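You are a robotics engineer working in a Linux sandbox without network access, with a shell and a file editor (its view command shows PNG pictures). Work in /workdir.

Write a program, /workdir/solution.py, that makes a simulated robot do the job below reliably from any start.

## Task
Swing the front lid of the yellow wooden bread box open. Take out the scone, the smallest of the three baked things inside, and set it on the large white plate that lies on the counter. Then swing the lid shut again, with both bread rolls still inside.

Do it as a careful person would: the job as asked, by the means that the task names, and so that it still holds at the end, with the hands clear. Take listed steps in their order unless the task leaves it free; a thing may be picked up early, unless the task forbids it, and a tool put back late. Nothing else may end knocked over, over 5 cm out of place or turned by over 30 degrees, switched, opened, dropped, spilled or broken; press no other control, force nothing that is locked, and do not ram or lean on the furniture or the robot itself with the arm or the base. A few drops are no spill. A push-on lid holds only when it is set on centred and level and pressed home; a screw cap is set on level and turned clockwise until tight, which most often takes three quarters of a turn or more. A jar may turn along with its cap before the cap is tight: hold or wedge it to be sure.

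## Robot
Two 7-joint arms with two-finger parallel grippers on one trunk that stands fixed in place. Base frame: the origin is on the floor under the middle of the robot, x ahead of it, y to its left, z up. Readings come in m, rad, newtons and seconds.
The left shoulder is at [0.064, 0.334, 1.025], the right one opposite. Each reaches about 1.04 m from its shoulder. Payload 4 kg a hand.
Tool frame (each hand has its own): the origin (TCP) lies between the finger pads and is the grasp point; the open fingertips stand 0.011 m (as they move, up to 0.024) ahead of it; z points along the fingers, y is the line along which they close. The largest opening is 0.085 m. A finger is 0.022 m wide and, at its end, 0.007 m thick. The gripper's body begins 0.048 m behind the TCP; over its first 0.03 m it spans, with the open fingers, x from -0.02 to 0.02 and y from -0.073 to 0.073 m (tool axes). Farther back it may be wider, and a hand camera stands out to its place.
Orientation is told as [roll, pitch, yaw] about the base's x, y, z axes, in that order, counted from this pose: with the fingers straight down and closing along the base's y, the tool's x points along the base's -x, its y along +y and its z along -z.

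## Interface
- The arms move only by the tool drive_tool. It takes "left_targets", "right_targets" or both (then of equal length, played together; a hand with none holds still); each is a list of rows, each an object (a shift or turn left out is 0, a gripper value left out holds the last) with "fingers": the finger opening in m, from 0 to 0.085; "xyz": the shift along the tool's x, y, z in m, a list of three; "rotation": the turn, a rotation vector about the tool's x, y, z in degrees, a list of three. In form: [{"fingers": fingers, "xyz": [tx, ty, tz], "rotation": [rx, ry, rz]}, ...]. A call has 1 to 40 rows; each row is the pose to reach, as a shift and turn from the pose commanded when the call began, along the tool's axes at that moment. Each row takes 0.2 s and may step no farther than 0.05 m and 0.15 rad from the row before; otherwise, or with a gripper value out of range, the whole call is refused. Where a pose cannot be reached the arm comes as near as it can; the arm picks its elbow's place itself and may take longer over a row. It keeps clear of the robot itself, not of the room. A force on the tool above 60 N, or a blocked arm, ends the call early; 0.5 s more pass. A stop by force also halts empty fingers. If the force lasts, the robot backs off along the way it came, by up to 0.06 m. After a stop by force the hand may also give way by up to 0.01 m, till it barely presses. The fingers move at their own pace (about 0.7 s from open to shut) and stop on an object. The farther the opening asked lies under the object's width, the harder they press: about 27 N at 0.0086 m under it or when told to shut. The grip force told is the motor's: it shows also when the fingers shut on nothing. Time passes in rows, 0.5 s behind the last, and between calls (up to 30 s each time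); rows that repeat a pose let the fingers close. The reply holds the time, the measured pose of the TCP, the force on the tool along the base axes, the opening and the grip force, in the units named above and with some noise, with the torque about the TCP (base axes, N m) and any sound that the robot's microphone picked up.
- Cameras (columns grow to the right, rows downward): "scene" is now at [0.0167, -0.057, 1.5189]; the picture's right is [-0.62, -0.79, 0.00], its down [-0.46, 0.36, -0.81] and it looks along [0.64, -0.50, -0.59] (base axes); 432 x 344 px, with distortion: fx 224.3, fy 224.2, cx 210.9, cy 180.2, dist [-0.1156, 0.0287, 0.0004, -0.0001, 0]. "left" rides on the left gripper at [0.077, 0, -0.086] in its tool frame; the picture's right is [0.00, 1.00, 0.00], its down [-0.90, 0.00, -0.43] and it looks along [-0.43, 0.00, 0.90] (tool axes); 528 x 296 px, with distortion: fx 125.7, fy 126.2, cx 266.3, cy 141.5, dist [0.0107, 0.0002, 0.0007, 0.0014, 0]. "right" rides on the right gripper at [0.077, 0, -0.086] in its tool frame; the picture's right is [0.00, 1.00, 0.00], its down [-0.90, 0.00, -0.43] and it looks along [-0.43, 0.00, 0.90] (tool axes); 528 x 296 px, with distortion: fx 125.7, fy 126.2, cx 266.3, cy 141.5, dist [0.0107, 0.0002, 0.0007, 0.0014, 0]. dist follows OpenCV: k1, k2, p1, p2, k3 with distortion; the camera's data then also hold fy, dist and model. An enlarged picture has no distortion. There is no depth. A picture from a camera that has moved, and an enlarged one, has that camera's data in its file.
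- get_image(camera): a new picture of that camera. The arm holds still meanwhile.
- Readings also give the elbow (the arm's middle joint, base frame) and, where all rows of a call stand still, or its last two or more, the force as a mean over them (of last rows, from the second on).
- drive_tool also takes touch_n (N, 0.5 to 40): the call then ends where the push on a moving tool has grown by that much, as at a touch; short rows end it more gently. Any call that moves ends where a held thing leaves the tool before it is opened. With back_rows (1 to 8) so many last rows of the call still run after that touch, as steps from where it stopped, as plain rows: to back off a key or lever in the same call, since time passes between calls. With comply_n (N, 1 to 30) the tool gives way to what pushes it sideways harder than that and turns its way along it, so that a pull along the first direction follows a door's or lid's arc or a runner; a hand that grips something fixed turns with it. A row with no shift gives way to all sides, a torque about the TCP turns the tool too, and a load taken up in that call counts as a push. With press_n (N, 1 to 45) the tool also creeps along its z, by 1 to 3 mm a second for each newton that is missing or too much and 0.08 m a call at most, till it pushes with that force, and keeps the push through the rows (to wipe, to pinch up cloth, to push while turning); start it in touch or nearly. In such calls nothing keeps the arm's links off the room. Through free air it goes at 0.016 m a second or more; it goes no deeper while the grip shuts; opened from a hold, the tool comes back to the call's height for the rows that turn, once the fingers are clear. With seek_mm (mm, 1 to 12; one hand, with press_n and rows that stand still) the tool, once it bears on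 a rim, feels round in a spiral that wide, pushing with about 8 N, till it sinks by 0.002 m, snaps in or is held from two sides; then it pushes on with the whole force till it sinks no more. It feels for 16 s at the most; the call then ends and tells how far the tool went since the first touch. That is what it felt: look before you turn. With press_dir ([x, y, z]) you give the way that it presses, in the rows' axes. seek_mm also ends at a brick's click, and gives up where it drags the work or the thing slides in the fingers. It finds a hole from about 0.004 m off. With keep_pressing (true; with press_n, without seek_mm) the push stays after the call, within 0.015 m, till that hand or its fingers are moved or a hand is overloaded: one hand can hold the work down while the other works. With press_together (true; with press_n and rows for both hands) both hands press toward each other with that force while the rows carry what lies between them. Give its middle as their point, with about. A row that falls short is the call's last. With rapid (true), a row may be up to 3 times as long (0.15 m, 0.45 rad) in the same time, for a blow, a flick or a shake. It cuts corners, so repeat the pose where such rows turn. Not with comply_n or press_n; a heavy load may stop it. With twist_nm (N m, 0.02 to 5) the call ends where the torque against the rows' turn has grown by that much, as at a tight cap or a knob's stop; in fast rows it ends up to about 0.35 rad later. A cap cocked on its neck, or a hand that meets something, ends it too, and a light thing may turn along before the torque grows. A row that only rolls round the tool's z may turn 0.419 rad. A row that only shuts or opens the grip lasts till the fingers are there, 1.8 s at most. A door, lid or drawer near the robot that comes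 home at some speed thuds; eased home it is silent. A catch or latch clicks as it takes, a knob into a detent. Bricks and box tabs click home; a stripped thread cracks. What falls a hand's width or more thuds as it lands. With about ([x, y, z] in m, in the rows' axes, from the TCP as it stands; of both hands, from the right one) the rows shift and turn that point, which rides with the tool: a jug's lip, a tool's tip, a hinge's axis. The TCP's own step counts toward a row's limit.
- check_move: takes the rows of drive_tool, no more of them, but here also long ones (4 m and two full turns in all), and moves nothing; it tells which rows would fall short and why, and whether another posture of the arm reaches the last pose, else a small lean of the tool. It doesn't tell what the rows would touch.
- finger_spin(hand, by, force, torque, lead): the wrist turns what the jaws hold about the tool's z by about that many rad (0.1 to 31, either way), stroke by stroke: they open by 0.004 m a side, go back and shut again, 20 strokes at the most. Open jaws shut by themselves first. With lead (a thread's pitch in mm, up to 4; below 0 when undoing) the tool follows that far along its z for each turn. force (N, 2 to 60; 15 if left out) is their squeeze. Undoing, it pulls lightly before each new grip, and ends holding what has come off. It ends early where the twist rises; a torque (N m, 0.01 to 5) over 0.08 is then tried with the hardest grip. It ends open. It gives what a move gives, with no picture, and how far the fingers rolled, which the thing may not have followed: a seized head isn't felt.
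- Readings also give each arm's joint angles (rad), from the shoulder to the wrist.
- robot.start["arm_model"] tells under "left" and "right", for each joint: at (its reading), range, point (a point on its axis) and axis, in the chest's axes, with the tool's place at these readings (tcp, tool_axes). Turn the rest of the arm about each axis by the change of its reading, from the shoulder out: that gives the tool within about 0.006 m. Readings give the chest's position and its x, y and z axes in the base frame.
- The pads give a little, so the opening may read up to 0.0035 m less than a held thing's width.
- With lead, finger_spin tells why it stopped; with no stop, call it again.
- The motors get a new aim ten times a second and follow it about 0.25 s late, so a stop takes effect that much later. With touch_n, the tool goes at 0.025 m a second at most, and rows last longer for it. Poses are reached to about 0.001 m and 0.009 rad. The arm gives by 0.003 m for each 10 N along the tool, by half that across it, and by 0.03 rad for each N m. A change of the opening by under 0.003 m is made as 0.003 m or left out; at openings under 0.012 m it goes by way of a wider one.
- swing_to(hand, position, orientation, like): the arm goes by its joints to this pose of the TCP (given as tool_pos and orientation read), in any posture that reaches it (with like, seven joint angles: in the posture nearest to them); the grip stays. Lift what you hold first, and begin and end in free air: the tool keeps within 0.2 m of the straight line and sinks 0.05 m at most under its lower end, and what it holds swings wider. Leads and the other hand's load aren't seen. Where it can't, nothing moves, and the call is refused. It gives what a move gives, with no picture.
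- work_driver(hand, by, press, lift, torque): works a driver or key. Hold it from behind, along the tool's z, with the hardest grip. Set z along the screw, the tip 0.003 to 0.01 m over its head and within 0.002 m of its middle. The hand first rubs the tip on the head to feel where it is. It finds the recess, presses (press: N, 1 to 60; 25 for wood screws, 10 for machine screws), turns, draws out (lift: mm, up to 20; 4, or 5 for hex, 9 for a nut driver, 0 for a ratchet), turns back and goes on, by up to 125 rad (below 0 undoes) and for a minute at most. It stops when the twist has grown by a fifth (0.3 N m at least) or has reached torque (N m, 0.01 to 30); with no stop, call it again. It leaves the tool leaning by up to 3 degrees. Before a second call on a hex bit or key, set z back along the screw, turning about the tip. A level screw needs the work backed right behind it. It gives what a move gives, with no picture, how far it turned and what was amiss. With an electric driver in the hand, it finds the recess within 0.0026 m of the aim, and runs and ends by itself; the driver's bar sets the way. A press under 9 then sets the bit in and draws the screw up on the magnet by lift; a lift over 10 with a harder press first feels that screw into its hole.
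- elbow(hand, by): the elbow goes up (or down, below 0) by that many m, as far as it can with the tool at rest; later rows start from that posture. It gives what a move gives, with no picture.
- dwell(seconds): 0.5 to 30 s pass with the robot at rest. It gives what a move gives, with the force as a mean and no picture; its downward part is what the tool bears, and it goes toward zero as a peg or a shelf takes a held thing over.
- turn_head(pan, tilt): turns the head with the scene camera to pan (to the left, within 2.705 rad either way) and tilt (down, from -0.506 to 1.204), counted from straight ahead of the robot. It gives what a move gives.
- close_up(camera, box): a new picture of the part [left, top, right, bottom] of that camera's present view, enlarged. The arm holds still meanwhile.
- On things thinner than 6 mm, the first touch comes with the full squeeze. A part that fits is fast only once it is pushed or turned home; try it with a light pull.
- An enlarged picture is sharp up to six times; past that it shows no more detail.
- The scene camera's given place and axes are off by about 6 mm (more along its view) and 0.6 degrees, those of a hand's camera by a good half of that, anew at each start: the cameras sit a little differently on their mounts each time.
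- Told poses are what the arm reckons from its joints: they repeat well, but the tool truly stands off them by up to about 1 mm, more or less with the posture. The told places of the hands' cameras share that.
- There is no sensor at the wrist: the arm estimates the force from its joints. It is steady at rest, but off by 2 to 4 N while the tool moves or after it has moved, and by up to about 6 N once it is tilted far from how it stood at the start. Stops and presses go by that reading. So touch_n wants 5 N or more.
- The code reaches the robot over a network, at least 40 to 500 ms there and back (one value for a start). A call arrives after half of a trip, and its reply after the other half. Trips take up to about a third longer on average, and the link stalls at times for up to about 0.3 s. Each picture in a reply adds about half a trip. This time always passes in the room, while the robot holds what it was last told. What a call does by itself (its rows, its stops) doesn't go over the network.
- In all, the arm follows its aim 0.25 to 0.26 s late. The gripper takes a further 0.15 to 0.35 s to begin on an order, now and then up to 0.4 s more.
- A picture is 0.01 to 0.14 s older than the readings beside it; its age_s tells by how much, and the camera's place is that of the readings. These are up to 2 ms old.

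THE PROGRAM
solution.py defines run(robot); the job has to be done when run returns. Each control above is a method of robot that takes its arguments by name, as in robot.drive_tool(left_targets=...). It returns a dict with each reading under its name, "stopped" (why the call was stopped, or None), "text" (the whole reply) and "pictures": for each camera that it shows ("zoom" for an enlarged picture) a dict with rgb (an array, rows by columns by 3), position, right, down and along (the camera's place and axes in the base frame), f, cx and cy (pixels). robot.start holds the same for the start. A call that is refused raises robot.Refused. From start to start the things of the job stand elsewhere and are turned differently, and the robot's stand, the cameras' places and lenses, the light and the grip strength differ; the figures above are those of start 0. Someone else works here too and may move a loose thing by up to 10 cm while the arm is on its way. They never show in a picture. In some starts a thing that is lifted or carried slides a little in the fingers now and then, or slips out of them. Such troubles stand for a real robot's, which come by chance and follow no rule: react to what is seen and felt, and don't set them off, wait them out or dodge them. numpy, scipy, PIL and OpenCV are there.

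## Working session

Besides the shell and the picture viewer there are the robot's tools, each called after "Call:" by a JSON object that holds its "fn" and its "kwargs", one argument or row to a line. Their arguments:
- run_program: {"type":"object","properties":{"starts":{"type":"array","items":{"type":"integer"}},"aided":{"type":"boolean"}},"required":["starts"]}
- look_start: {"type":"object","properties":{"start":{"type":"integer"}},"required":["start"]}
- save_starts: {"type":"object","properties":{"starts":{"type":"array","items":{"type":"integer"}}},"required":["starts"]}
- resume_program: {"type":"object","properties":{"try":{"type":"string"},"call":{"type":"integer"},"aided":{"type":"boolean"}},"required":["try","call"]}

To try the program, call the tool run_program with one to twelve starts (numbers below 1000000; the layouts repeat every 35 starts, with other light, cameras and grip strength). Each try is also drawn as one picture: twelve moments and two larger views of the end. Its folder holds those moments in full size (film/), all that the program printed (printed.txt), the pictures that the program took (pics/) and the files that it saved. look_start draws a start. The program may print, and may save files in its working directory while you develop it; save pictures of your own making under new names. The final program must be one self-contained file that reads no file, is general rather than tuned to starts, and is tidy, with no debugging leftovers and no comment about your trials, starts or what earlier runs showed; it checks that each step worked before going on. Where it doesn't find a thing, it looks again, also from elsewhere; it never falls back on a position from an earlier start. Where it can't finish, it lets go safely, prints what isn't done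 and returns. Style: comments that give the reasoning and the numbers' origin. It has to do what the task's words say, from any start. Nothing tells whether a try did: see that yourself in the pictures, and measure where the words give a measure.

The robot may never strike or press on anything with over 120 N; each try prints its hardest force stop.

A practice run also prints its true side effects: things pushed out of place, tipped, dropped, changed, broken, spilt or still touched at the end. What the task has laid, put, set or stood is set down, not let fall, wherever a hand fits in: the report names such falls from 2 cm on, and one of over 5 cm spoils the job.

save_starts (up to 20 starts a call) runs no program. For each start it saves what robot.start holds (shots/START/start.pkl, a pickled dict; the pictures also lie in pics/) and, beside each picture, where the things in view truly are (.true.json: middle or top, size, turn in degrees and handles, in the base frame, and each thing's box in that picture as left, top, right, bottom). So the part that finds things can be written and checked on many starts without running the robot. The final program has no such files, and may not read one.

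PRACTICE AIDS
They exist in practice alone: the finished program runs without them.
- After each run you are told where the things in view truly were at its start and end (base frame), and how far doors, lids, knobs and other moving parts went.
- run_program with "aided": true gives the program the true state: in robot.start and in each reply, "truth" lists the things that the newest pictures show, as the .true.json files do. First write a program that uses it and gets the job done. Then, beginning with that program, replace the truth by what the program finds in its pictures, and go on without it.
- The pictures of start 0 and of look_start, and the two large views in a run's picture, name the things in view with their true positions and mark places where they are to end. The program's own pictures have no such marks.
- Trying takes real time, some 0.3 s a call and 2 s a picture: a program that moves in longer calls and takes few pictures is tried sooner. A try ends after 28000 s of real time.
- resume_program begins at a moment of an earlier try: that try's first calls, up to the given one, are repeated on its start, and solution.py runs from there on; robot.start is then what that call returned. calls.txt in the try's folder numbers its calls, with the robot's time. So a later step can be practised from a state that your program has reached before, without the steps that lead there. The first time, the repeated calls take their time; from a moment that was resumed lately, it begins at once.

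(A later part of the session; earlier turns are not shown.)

```bash
cd /workdir; cat src/sol.py
```

```text
"""Open the bread box, set the scone on the plate, and shut the box again.

The right hand does the work, with its fingers pointing ahead and its camera on top. Things are
found by laying their known outlines over the camera's pictures, and each step is checked in a
new picture or by the grip before the next begins. Lengths are in metres, angles in degrees.
"""
import cv2
import numpy as np
from scipy.ndimage import gaussian_filter1d, map_coordinates
from scipy.optimize import least_squares
from scipy.spatial.transform import Rotation

X, Y, Z = np.eye(3)

# The robot, from its description. The camera's axes (right, down, along) are columns in the tool frame.
FINGERS_DOWN = np.diag([-1.0, 1.0, -1.0])
CAMERA_AT = np.array([0.077, 0.0, -0.0865])
CAMERA_AXES = np.array([[0.0, -0.9029, -0.4298], [1.0, 0.0, 0.0], [0.0, -0.4298, 0.9029]])
SHOULDER = np.array([0.064, -0.334, 1.025])
WRIST_BEHIND = 0.309
WIDE = 0.085
KNUCKLES_Y, KNUCKLES_BEHIND = 0.073, 0.06
PAD_TIP, PAD_LOW, PAD_TOP = 0.0084, -0.011, 0.0061

FOOT_X, FOOT_Z = -0.1562, -0.0205
SIDE_Y, SIDE_R, INNER_Y = 0.1991, 0.1591, 0.186
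COUNTER_Z, FLOOR_Z = -0.022, -0.002
LID_R, LID_OPEN = 0.147, 50.0
KNOB_R, KNOB_ANGLE, KNOB_WIDTH = 0.163, 6.3, 0.0175
PLATE_R, PLATE_RIM, PLATE_WELL = 0.115, 0.022, 0.005
SCONE_R, ROLL_R, BUN_HEIGHT = 0.033, 0.044, 0.046




class Unfinished(Exception):
    """A step cannot be done, even after trying again."""


def unit(v):
    return v / np.linalg.norm(v, axis=-1, keepdims=True)


def ramp(value, zero, one):
    return np.clip((value - zero) / (one - zero), 0.0, 1.0)


def apart(a, b):
    return np.linalg.norm(a[..., :2] - b[..., :2], axis=-1)


def turned(axis, degrees):
    return Rotation.from_rotvec(np.radians(degrees) * axis).as_matrix()


def facing(pitch, yaw=0.0):
    return turned(Z, yaw) @ turned(Y, pitch) @ np.column_stack([Z, -Y, X])


def on_arc(radius, degrees, y):
    angle = np.radians(degrees)
    return np.stack(np.broadcast_arrays(-radius * np.cos(angle), y, radius * np.sin(angle)), axis=-1)


def on_circle(radius, count=48):
    turn = np.linspace(0, 2 * np.pi, count, endpoint=False)
    return radius * np.column_stack([np.cos(turn), np.sin(turn), np.zeros(count)])


def grid(xs, ys, zs):
    return np.stack(np.meshgrid(xs, ys, zs), axis=-1).reshape(-1, 3)


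class View:
    def __init__(self, picture, mount=np.zeros(6)):
        self.picture = picture
        told = np.column_stack([picture[k] for k in ("right", "down", "along")])
        self.axes = told @ Rotation.from_rotvec(mount[3:]).as_matrix()
        self.position = picture["position"] + told @ mount[:3]
        self.tool_axes = told @ CAMERA_AXES.T
        self.tool = picture["position"] - self.tool_axes @ CAMERA_AT
        self.rgb = cv2.GaussianBlur(picture["rgb"].astype(np.float32), (0, 0), 0.8)
        self.red, green, self.blue = self.rgb.transpose(2, 0, 1)
        self.hue = (green - self.blue) / np.maximum(self.red - self.blue, 10.0)
        self.pale = self.blue / (self.red + 10.0)

    def project(self, points):
        p = self.picture
        local = (points - self.position) @ self.axes
        depth = np.maximum(local[..., 2], 1e-3)
        x, y = local[..., 0] / depth, local[..., 1] / depth
        if "dist" in p:
            k1, k2, p1, p2, _ = p["dist"]
            r2 = x * x + y * y
            gain = 1 + k1 * r2 + k2 * r2 * r2
            x, y = (x * gain + 2 * p1 * x * y + p2 * (r2 + 2 * x * x),
                    y * gain + 2 * p2 * x * y + p1 * (r2 + 2 * y * y))
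        return np.stack([p["cx"] + p["f"] * x, p["cy"] + p.get("fy", p["f"]) * y], axis=-1)

    def remounted(self, points, mount):
        local = ((points - self.position) @ self.axes - mount[:3]) @ Rotation.from_rotvec(mount[3:]).as_matrix()
        return self.position + local @ self.axes.T

    def at_pixels(self, image, pixels):
        return map_coordinates(image, [pixels[..., 1], pixels[..., 0]], order=1, cval=np.nan)

    def at(self, image, points):
        return self.at_pixels(image, self.project(points))

    def wood(self):
        return ramp(self.hue, 0.40, 0.56) * ramp(self.pale, 0.72, 0.52) * ramp(self.red, 50, 110)

    def hand(self):
        return -np.sqrt(np.maximum(self.red - np.minimum(self.blue, 90), 0) + 10)

    def crust(self):
        return ramp(self.pale, 0.02, 0.15) * ramp(self.pale, 0.70, 0.58) * ramp(self.red, 50, 100)

    def china(self):
        return ramp(self.pale, 0.30, 0.62) * ramp(self.red, 50, 100)

    def counter(self):
        return ramp(self.hue, 0.54, 0.46) * ramp(self.pale, 0.50, 0.30) * ramp(self.red, 30, 60)

    def outward(self, points, tangents, away):
        normals = unit(np.cross(tangents, points - self.position))
        return normals * np.sign(np.sum(normals * away, axis=-1, keepdims=True))

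    def find_edges(self, image, points, normals, reach, least):
        pixels = self.project(points)
        across = unit(normals @ self.axes[:, :2])
        span = reach * self.picture["f"] / ((points - self.position) @ self.axes[:, 2])
        widest = int(np.clip(span.max(), 2, 60)) + 3
        steps = np.arange(-widest, widest + 0.1, 0.5)
        profile = self.at_pixels(image, pixels[:, None] + steps[:, None] * across[:, None])
        fall = np.nan_to_num(-2 * gaussian_filter1d(profile, 1.5, axis=1, order=1, mode="nearest"))
        weighted = fall * ramp(np.abs(steps) / np.maximum(span, 2)[:, None], 1.6, 0.4)
        best = np.clip(weighted.argmax(axis=1), 1, len(steps) - 2)
        before, peak, after = (fall[np.arange(len(best)), best + k] for k in (-1, 0, 1))
        offset = steps[best] + 0.25 * np.clip((after - before) / np.maximum(2 * peak - before - after, 1e-6), -1, 1)
        return pixels + offset[:, None] * across, across, peak > least


def fit_outlines(sights, guess, spread, reaches):
    guess, spread = np.array(guess, float), np.array(spread)
    params = guess
    for reach in reaches:
        found = [view.find_edges(image, *outline(view, params), reach, least) for view, image, least, outline in sights]

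        def misses(trial):
            parts = []
            for (view, _, _, outline), (pixels, across, seen) in zip(sights, found):
                points = outline(view, trial)[0]
                per_pixel = (points - view.position) @ view.axes[:, 2] / view.picture["f"]
                parts.append((np.sum((view.project(points) - pixels) * across, axis=1) * per_pixel)[seen])
            return np.concatenate(parts)

        def residuals(trial):
            scaled = misses(trial) / (reach / 4)
            return np.concatenate([np.sign(scaled) * np.sqrt(np.log1p(scaled ** 2)), (trial - guess) / spread])

        params = least_squares(residuals, params, x_scale=spread, max_nfev=15).x
    return params, np.sum(np.abs(misses(params)) < reaches[-1] / 2) / sum(len(f[2]) for f in found)


def pad_outline(view, mount):
    points, tangents, away = [], [], []
    for side in (1, -1):
        y = side * WIDE / 2
        for start, end, out in (([-0.007, y, PAD_TIP], [0.005, y, PAD_TIP], Z),
                                ([PAD_LOW, y, -0.02], [PAD_LOW, y, 0.003], -X),
                                ([PAD_TOP, y + side * 0.002, 0.011], [PAD_TOP, y + side * 0.007, 0.011], Z)):
            points.append(np.linspace(start, end, 10))
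            tangents.append(np.tile(np.subtract(end, start), (10, 1)))
            away.append(np.tile(out, (10, 1)))
    points, tangents, away = (np.vstack(part) @ view.tool_axes.T for part in (points, tangents, away))
    points = view.remounted(view.tool + points, mount)
    return points, view.outward(points, tangents, away)


def rough_mount(view):
    points, normals = pad_outline(view, np.zeros(6))
    steps = np.arange(-0.012, 0.0121, 0.001)
    shifts = grid(steps, steps, steps)
    moved = points - (shifts @ view.axes.T)[:, None]
    dark = view.hand()
    contrast = np.nan_to_num(view.at(dark, moved - 0.001 * normals) - view.at(dark, moved + 0.001 * normals))
    return np.concatenate([shifts[np.minimum(contrast, 4).mean(axis=1).argmax()], np.zeros(3)])


class Box:
    SPREAD = [0.03, 0.03, 0.03, 5.0]

    def __init__(self, params):
        self.params = np.array(params, float)
        self.hinge, self.yaw = self.params[:3], self.params[3]
        self.axes = turned(Z, self.yaw)
        self.counter = self.hinge[2] + COUNTER_Z

    def world(self, local):
        return self.hinge + np.asarray(local) @ self.axes.T

    def local(self, points):
        return (points - self.hinge) @ self.axes

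    def holds(self, points):
        local = self.local(points)
        return (local[..., 0] > FOOT_X) & (np.abs(local[..., 1]) < SIDE_Y)

    def floor_spots(self):
        return self.world(grid(np.arange(-0.15, 0.05, 0.003), np.arange(-0.156, 0.157, 0.003), FLOOR_Z))


def box_outline(view, params, mount=np.zeros(6)):
    box = Box(params)
    angles = np.linspace(-2, 60, 24)
    foot = np.linspace([FOOT_X, -0.18, FOOT_Z], [FOOT_X, 0.18, FOOT_Z], 36)
    points = np.vstack([foot, on_arc(SIDE_R, angles, SIDE_Y), on_arc(SIDE_R, angles, -SIDE_Y)])
    tangents = np.vstack([np.tile(Y, (36, 1))] + [on_arc(1.0, angles + 90, 0.0)] * 2)
    away = np.vstack([np.tile(-X - Z, (36, 1)), np.tile(Y, (24, 1)), np.tile(-Y, (24, 1))])
    points = view.remounted(box.world(points), mount)
    return points, view.outward(points, tangents @ box.axes.T, away @ box.axes.T)


def solid_wood(box, view):
    stripe = 0.03 * view.picture["f"] / np.linalg.norm(box.world([FOOT_X, 0, 0]) - view.position)
    return cv2.morphologyEx(view.wood(), cv2.MORPH_CLOSE, np.ones((1, int(stripe) | 1), np.uint8))


def refine_box(box, view, reaches):
    params, share = fit_outlines([(view, solid_wood(box, view), 0.08, box_outline)], box.params, Box.SPREAD, reaches)
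    return Box(params), share


def search_box(view):
    wood = cv2.GaussianBlur(view.wood(), (0, 0), 1.5)
    angles = np.linspace(0, 60, 5)
    inner = np.vstack([on_arc(LID_R, angles, y) for y in np.linspace(-0.18, 0.18, 5)])
    outer = [np.linspace([FOOT_X - 0.02, -0.19, FOOT_Z], [FOOT_X - 0.02, 0.19, FOOT_Z], 5),
             on_arc(SIDE_R, angles, SIDE_Y + 0.025), on_arc(SIDE_R, angles, -SIDE_Y - 0.025)]
    hinges = grid(np.arange(0.7, 1.16, 0.02), np.arange(-0.8, 0.2, 0.015), np.arange(0.78, 1.08, 0.02))

    def woodenness(points, yaw, unseen):
        return np.nan_to_num(view.at(wood, hinges[:, None] + points @ turned(Z, yaw).T), nan=unseen).mean(axis=1)

    found = []
    for yaw in range(-30, 31, 10):
        score = woodenness(inner, yaw, 0) - np.mean([woodenness(points, yaw, 0.5) for points in outer], axis=0)
        for index in np.argsort(-score)[:2]:
            if score[index] > 0.5:
                found.append(refine_box(Box([*hinges[index], yaw]), view, (0.03, 0.015, 0.008)))
    box, share = max(found, key=lambda fit: fit[1], default=(None, 0))
    return box if share > 0.6 else None


def calibrate(box, pad_picture, other_pictures):
    pads = View(pad_picture)
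    mount = rough_mount(pads)
    box = refine_box(box, View(pad_picture, mount), (0.02, 0.01, 0.005))[0]
    sights = [(pads, pads.hand(), 0.4, lambda view, p: pad_outline(view, p[4:]))]
    for view in map(View, [pad_picture, *other_pictures]):
        sights.append((view, solid_wood(box, view), 0.08, lambda view, p: box_outline(view, p[:4], p[4:])))
    spread = Box.SPREAD + [0.003] * 3 + [0.0025] * 3
    params, share = fit_outlines(sights, np.concatenate([box.params, mount]), spread, (0.004, 0.003, 0.002))
    return Box(params[:4]), params[4:], share


def lid_angle(box, view):
    angles = np.arange(-6, 66, 0.1)
    light = np.log(view.at(view.red, box.world(on_arc(LID_R, angles[:, None], np.linspace(-0.16, 0.16, 64)))) + 20)
    step = np.median(np.nan_to_num(gaussian_filter1d(light, 10, axis=0, order=1)), axis=1)
    return angles[step.argmax()]


def search_plate(view, counter):
    china, orange = view.china(), view.counter()
    centres = grid(np.arange(0.3, 1.0, 0.008), np.arange(-1.0, 0.3, 0.008), counter + PLATE_RIM)[:, None]
    rim = view.at(china, centres + on_circle(PLATE_R - 0.01, 24))
    beyond = view.at(orange, centres + on_circle(PLATE_R + 0.01, 24))
    x, y, z = centres[np.nan_to_num(rim * beyond).mean(axis=1).argmax(), 0]

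    def outline(view, params):
        points = [params[0], params[1], z] + on_circle(params[2])
        return points, view.outward(points, np.cross(Z, on_circle(1.0)), on_circle(1.0))

    (x, y, _), share = fit_outlines([(view, china - orange, 0.15, outline)],
                                    [x, y, PLATE_R], [0.02, 0.02, 0.002], (0.015, 0.008))
    print('plate', x, y, share)  # DEV
    return np.array([x, y, counter + PLATE_WELL]) if share > 0.3 else None


def bun_outline(view, centres, radius, power):
    sight = centres - view.position
    lean = radius / np.maximum(np.linalg.norm(sight, axis=-1, keepdims=True), 2 * radius)
    sight = unit(sight)
    side = unit(np.cross(sight, Z))
    cos, sin, _ = on_circle(1.0, 36).T
    around = np.multiply.outer(cos, side) + np.multiply.outer(sin, np.cross(side, sight))
    normals = around * np.sqrt(1 - lean ** 2) - sight * lean
    wide = radius * np.linalg.norm(normals[..., :2], axis=-1, keepdims=True)
    high = BUN_HEIGHT / 2 * np.abs(normals[..., 2:])
    extent = (wide ** power + high ** power) ** (1 / power)
    level = unit(normals * [1, 1, 0]) * radius * (wide / extent) ** (power - 1)
    rise = Z * np.sign(normals[..., 2:]) * BUN_HEIGHT / 2 * (high / extent) ** (power - 1)
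    return centres + level + rise, normals


def search_buns(view, feet):
    centres, crust = feet + Z * BUN_HEIGHT / 2, view.crust()

    def match(radius, power):
        points, normals = bun_outline(view, centres, radius, power)
        inner, outer = view.project(points - 0.0025 * normals), view.project(points + 0.0025 * normals)
        change = [view.at_pixels(band, inner) - view.at_pixels(band, outer) for band in view.rgb.transpose(2, 0, 1)]
        edge = ramp(np.nan_to_num(np.linalg.norm(change, axis=0)), 23, 46).mean(axis=0)
        inside = np.mean([view.at(crust, centres + part * (points[::3] - centres)) for part in (0.3, 0.7)], axis=(0, 1))
        return edge * ramp(np.nan_to_num(inside), 0.2, 0.55)

    small, large = match(SCONE_R, 1.4), match(ROLL_R, 1.6)
    score, scones, rolls = np.maximum(small, large), [], []
    while score.max() > 0.56:
        best = score.argmax()
        near = apart(feet, feet[best]) < 0.06  # DEV
        print('  bun', feet[best], small[near].max().round(2), large[near].max().round(2))  # DEV
        (scones if small[best] > large[best] else rolls).append(feet[best])
        score[apart(feet, feet[best]) < 0.06] = 0
    print('  next', score.max().round(2))  # DEV
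    return scones, rolls


class Arm:
    def __init__(self, robot, side):
        self.robot, self.side = robot, side
        self.reading = robot.start
        self.aim = self.pose()

    def read(self, name):
        return self.reading[f"{self.side}_{name}"]

    def pose(self):
        turn = Rotation.from_euler("xyz", self.read("orientation")).as_matrix()
        return np.array(self.read("tool_pos")), turn @ FINGERS_DOWN

    def follow(self, poses, fingers=None, step=0.03, loaded=False, **guard):
        if not loaded:
            self.aim = self.pose()
        path = [self.aim]
        for position, axes in poses:
            start, start_axes = path[-1]
            turn = Rotation.from_matrix(start_axes.T @ axes).as_rotvec()
            count = 1 + int(max(np.linalg.norm(position - start) / step, np.linalg.norm(turn) / (4 * step)))
            path += [(start + (position - start) * k / count,
                      start_axes @ Rotation.from_rotvec(turn * k / count).as_matrix()) for k in range(1, count + 1)]
        for first in range(1, len(path), 40):
            part, (start, start_axes) = path[first:first + 40], self.aim
            rows = [{"xyz": ((position - start) @ start_axes).tolist(),
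                     "rotation": Rotation.from_matrix(start_axes.T @ axes).as_rotvec(degrees=True).tolist(),
                     **({} if fingers is None else {"fingers": fingers})} for position, axes in part]
            self.reading = self.robot.drive_tool(**{self.side + "_targets": rows}, **guard)
            self.show(part[-1])  # DEV
            if self.reading["stopped"]:
                self.aim = self.pose()
                return False
            self.aim = part[-1]
        return True

    def show(self, aim):  # DEV
        r = self.reading  # DEV
        print('t', r['time_s'], self.pose()[0], 'err', ((self.pose()[0] - aim[0]) * 1000).round(1), 'F', self.read('force'), 'w', self.read('grip_width'), self.read('gripper_force'), 'q', np.round(self.read('joint angles'), 2), r['stopped'] or '', [l for l in r['text'].split('\n') if not l.startswith(('left_', 'right_', 'right joints', 'left joints', 'stopped', 'chest', 'head', 'time_s'))] or '')  # DEV

    def miss(self, position):
        return np.linalg.norm(self.pose()[0] - position)

    def go(self, position, axes=None, **options):
        for _ in range(2):
            self.follow([(position, self.pose()[1] if axes is None else axes)], **options)
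            if self.miss(position) < 0.006:
                return
        raise Unfinished(f"the {self.side} hand could not get to {np.round(position, 2)}")

    def shift(self, by, **options):
        self.go(self.pose()[0] + by, **options)

    def set_fingers(self, opening):
        rows = [{"fingers": float(opening)}] * 3
        self.reading = self.robot.drive_tool(**{self.side + "_targets": rows})
        self.show(self.aim)  # DEV

    def swing(self, position, axes, like):
        orientation = Rotation.from_matrix(axes @ FINGERS_DOWN).as_euler("xyz")
        self.reading = self.robot.swing_to(hand=self.side, position=position.tolist(),
                                           orientation=orientation.tolist(), like=like)
        self.show((position, axes))  # DEV
        if self.miss(position) > 0.02:
            raise Unfinished(f"the {self.side} arm could not swing to {np.round(position, 2)}")


def easy_yaw(position, pitch, wanted):
    for yaw in sorted(range(-70, 71, 2), key=lambda yaw: abs(yaw - wanted)):
        wrist = position - WRIST_BEHIND * facing(pitch, yaw)[:, 2]
        if np.linalg.norm(wrist - SHOULDER) > 0.33:
            return yaw
    return wanted


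LEFT_REST = np.array([0.36, 0.33, 1.25])
LOOKOUT = np.array([0.56, -0.33, 1.15])
LOOKOUT_JOINTS = [0.0, -0.1, 0.0, 2.3, 0.0, -0.3, 0.0]


class Job:
    def __init__(self, robot):
        self.robot = robot
        self.arm = Arm(robot, "right")
        self.mount = np.zeros(6)
        self.box = self.plate = self.scone = None
        self.yaw = 0.0

    def picture(self, of=None):
        if of is None:
            return self.robot.get_image(camera="right")["pictures"]["right"]
        lens, (position, axes) = self.robot.start["pictures"]["right"], self.arm.pose()
        local = ((of - position) @ axes - CAMERA_AT) @ CAMERA_AXES
        pixels = [lens["cx"], lens["cy"]] + lens["f"] * local[:, :2] / np.maximum(local[:, 2:], 0.01)
        pixels = np.clip(pixels, 0, lens["rgb"].shape[1::-1])
        frame = [int(side) for side in (*pixels.min(axis=0), *pixels.max(axis=0))]
        return self.robot.close_up(camera="right", box=frame)["pictures"]["zoom"]

    def look(self, of=None):
        return View(self.picture(of), self.mount)

    def stand_before_box(self, local, pitch):
        self.arm.go(self.box.world(local), self.box.axes @ facing(pitch), fingers=WIDE)

    def front_picture(self, aside=0.0):
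        self.stand_before_box([-0.275, aside, 0.085], 20)
        corners = self.box.world(np.vstack([on_arc(SIDE_R + 0.01, np.linspace(-5, 70, 6), y) for y in (-0.22, 0.22)]))
        position, axes = self.arm.pose()
        return self.picture(np.vstack([corners, position - 0.025 * (axes[:, 0] + axes[:, 2])]))

    def survey(self):
        for yaw in (0, 25, -25):
            self.arm.go(LOOKOUT, facing(20, yaw), fingers=WIDE)
            overview = self.picture()
            self.box = search_box(View(overview))
            if self.box is None:
                continue
            front = self.front_picture()
            self.stand_before_box([-0.21, 0, 0.043], 28)
            self.box, self.mount, share = calibrate(self.box, front, [overview, self.picture()])
            print('box', self.box.params, self.mount, share)  # DEV
            if share > 0.6:
                return lid_angle(self.box, View(front, self.mount))
        raise Unfinished("the bread box was not found")

    def look_at_lid(self):
        view = View(self.front_picture(), self.mount)
        box, share = refine_box(self.box, view, (0.008, 0.004))
        print('refit', (box.params - self.box.params) * [1000, 1000, 1000, 1], share, 'lid', lid_angle(box, view))  # DEV
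        if share < 0.5 or apart(box.hinge, self.box.hinge) > 0.006:
            return self.survey()
        return lid_angle(box, view)

    def knob_pose(self, angle, back=0.0):
        axes = self.box.axes @ facing(np.interp(angle, [0, LID_OPEN], [28, 20]))
        return self.box.world(on_arc(KNOB_R, KNOB_ANGLE + angle, 0.0)) - (0.015 + back) * axes[:, 2], axes

    def swing_lid(self, start, end):
        arm = self.arm
        arm.go(*self.knob_pose(start, 0.05), fingers=0.04)
        arm.follow([self.knob_pose(start)], touch_n=10)
        arm.set_fingers(0.01)
        if abs(arm.read("grip_width") - KNOB_WIDTH) < 0.005:
            angles = np.linspace(start, end, 2 + int(abs(end - start) / 2.5))[1:]
            arc = [self.knob_pose(angle) for angle in angles]
            if arm.follow(arc[:-2], loaded=True):
                arm.follow(arc[-2:], loaded=True, touch_n=8)
        arm.set_fingers(0.04)
        arm.shift(-0.05 * arm.pose()[1][:, 2])

    def set_lid(self, angle, goal, push, slack):
        for _ in range(3):
            self.swing_lid(np.clip(angle, 0, LID_OPEN), goal + push)
            angle = self.look_at_lid()
            if abs(angle - goal) < slack:
                return
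        raise Unfinished(f"the lid stays at {angle:.0f} degrees")

    def open_lid(self):
        left = Arm(self.robot, "left")
        left.go(LEFT_REST, step=0.04)
        self.arm.swing(LOOKOUT, facing(20), LOOKOUT_JOINTS)
        self.set_lid(self.survey(), LID_OPEN, 0.0, 3.0)

    def shut_lid(self):
        self.set_lid(self.look_at_lid(), 0.0, -1.0, 1.5)

    def look_inside(self, scone_count):
        for aside in (0.0, 0.07, -0.07):
            scones, self.rolls = search_buns(View(self.front_picture(aside), self.mount), self.box.floor_spots())
            if len(scones) == scone_count and len(self.rolls) == 2:
                return scones
        raise Unfinished(f"the box shows {len(self.rolls)} rolls and {len(scones)} scones")

    def head_view(self):
        return View(self.robot.get_image(camera="scene")["pictures"]["scene"])

    def see_plate(self):
        for look in (self.look, self.head_view):
            plate = search_plate(look(), self.box.counter)
            if plate is not None:
                self.plate = plate
                return True
        return False

    def find_plate(self):
        for yaw in (0, -25, 25):
            if self.see_plate():
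                return
            self.arm.go(LOOKOUT, facing(20, yaw))
        if not self.see_plate():
            raise Unfinished("the plate was not found")

    def on_ground(self, points):
        feet, off_plate = np.array(points), apart(points, self.plate)
        height = np.where(off_plate < PLATE_R, np.interp(off_plate, [0.04, 0.08], [PLATE_WELL, PLATE_RIM]), 0.0)
        feet[..., 2] = self.box.counter + np.where(self.box.holds(points), FLOOR_Z - COUNTER_Z, height)
        return feet

    def see_scone(self, near, reach):
        steps = np.arange(-reach, reach, 0.003)
        feet = self.on_ground(near + grid(steps, steps, 0.0))
        feet = feet[np.all([apart(feet, roll) > 0.06 for roll in self.rolls], axis=0)]
        half = reach + SCONE_R
        scones, _ = search_buns(self.look(near + grid([-half, half], [-half, half], [0, BUN_HEIGHT])), feet)
        self.truth('see', scones[0] if scones else None)  # DEV
        return scones[0] if scones else None

    def truth(self, tag, seen=None):  # DEV
        if 'truth' not in self.robot.start: return  # DEV
        for t in self.robot.get_image(camera='right')['truth']:  # DEV
            if t['name'] == 'scone':  # DEV
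                print('TRUTH', tag, t['centre'], 'rel', ((t['centre'] - self.arm.pose()[0]) * 1000).round(1), 'yaw', t['yaw'], 'tilt', t['tilt'], '' if seen is None else ((seen - t['centre'])[:2] * 1000).round(1))  # DEV

    def find_scone(self, near):
        scone = self.see_scone(near, 0.04)
        for stand in (lambda: self.arm.shift(0.06 * Z), lambda: self.stand_before_box([-0.275, 0, 0.12], 20),
                      lambda: self.arm.go(LOOKOUT, facing(20))):
            if scone is None:
                stand()
                self.see_plate()
                scone = self.see_scone(near, 0.2)
        if scone is None:
            raise Unfinished("the scone was lost from sight")
        return scone

    def lies_deep(self, scone):
        return self.box.holds(scone) and self.box.local(scone)[0] > -0.06

    def grip_pose(self, scone):
        x, y, _ = self.box.local(scone)
        if self.box.holds(scone):
            overlap = abs(y) + KNUCKLES_Y + 0.012 - INNER_Y
            self.yaw = self.box.yaw + np.sign(y) * np.degrees(np.clip(overlap / KNUCKLES_BEHIND, 0, 0.4))
        else:
            self.yaw = easy_yaw(scone, PLACE_PITCH, self.yaw)
        if self.lies_deep(scone):
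            return self.box.world([min(x + 0.005, -0.022), y, FLOOR_Z + 0.036]), facing(15, self.yaw)
        position = scone + turned(Z, self.yaw) @ [0.006, 0.0, 0.026]
        position[2] = max(position[2], self.box.counter + PLATE_RIM + 0.016)
        return position, facing(26, self.yaw)

    def reach_round(self, scone):
        for _ in range(4):
            position, axes = self.grip_pose(scone)
            self.arm.go(position - 0.09 * axes[:, 2], axes, fingers=WIDE)
            expected, scone = scone, self.find_scone(scone)
            if apart(scone, expected) < 0.012 and self.arm.miss(position) < 0.1:
                position, axes = self.grip_pose(scone)
                self.arm.follow([(position - 0.05 * axes[:, 2], axes), (position, axes)], touch_n=8)
                return scone
        raise Unfinished("the scone does not stay in one place")

    def squeeze(self, force):
        for opening in np.arange(0.066, 0.035, -0.0031):
            self.arm.set_fingers(opening)
            if self.arm.read("gripper_force") > force:
                self.truth('squeezed')  # DEV
                return True
        return False

    def holding(self):
        return self.arm.read("gripper_force") > 0.6

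    def let_go(self):
        self.truth('let go')  # DEV
        self.arm.set_fingers(WIDE)
        self.arm.shift(-0.09 * self.arm.pose()[1][:, 2])

    def carry(self, position, axes):
        for _ in range(3):
            arrived = self.arm.follow([(position, axes)], step=0.012)
            self.truth('carry')  # DEV
            if arrived or not self.holding():
                break
        return self.holding() and self.arm.miss(position) < 0.006

    def draw_forward(self):
        position, axes = self.arm.pose()
        self.carry(position - turned(Z, self.yaw) @ X * 0.07, axes)

    def bring_to_plate(self, scone):
        position, axes = self.arm.pose()
        hang = position[2] - scone[2]
        position[2] = self.box.counter + PLATE_RIM + 0.013 + hang
        if not self.carry(position, axes):
            return
        if self.box.holds(scone):
            if not self.carry(position - turned(Z, self.yaw) @ X * (self.box.local(position)[0] + 0.215), axes):
                return
        for _ in range(4):
            position = np.array([*self.plate[:2], position[2]])
            self.yaw = easy_yaw(position, PLACE_PITCH, self.yaw)
            if not self.carry(position, facing(PLACE_PITCH, self.yaw)):
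                return
            if self.see_plate() and apart(self.plate, position) < 0.015:
                return

    def set_down(self, hang):
        position, axes = self.arm.pose()
        self.arm.follow([(self.on_ground(position) + hang * Z, axes)], step=0.004, touch_n=6)

    def serve_scone(self):
        scone, = self.look_inside(1)
        self.find_plate()
        for _ in range(10):
            scone = self.reach_round(scone)
            hang = self.arm.pose()[0][2] - scone[2]
            if self.lies_deep(scone):
                if self.squeeze(1.2):
                    self.draw_forward()
            elif self.squeeze(2.2):
                self.bring_to_plate(scone)
                if self.holding():
                    self.set_down(hang)
            near = self.arm.pose()[0]
            self.let_go()
            if not self.box.holds(near):
                self.see_plate()
            scone = self.find_scone(self.on_ground(near))
            if apart(scone, self.plate) < 0.045:
                self.look_inside(0)
                return
        raise Unfinished("the scone keeps slipping")


PLACE_PITCH = 32


def run(robot):
    np.set_printoptions(precision=4, suppress=True, linewidth=200)  # DEV
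    job = Job(robot)
    steps = [("open the lid", job.open_lid), ("set the scone on the plate", job.serve_scone),
             ("shut the lid", job.shut_lid)]
    for done, (_, step) in enumerate(steps):
        try:
            step()
        except (Unfinished, robot.Refused) as reason:
            print(f"Not done: {', '.join(name for name, _ in steps[done:])} ({reason}).")
            return
    print("Done: the scone is on the plate, and the lid is shut on both rolls.")
```

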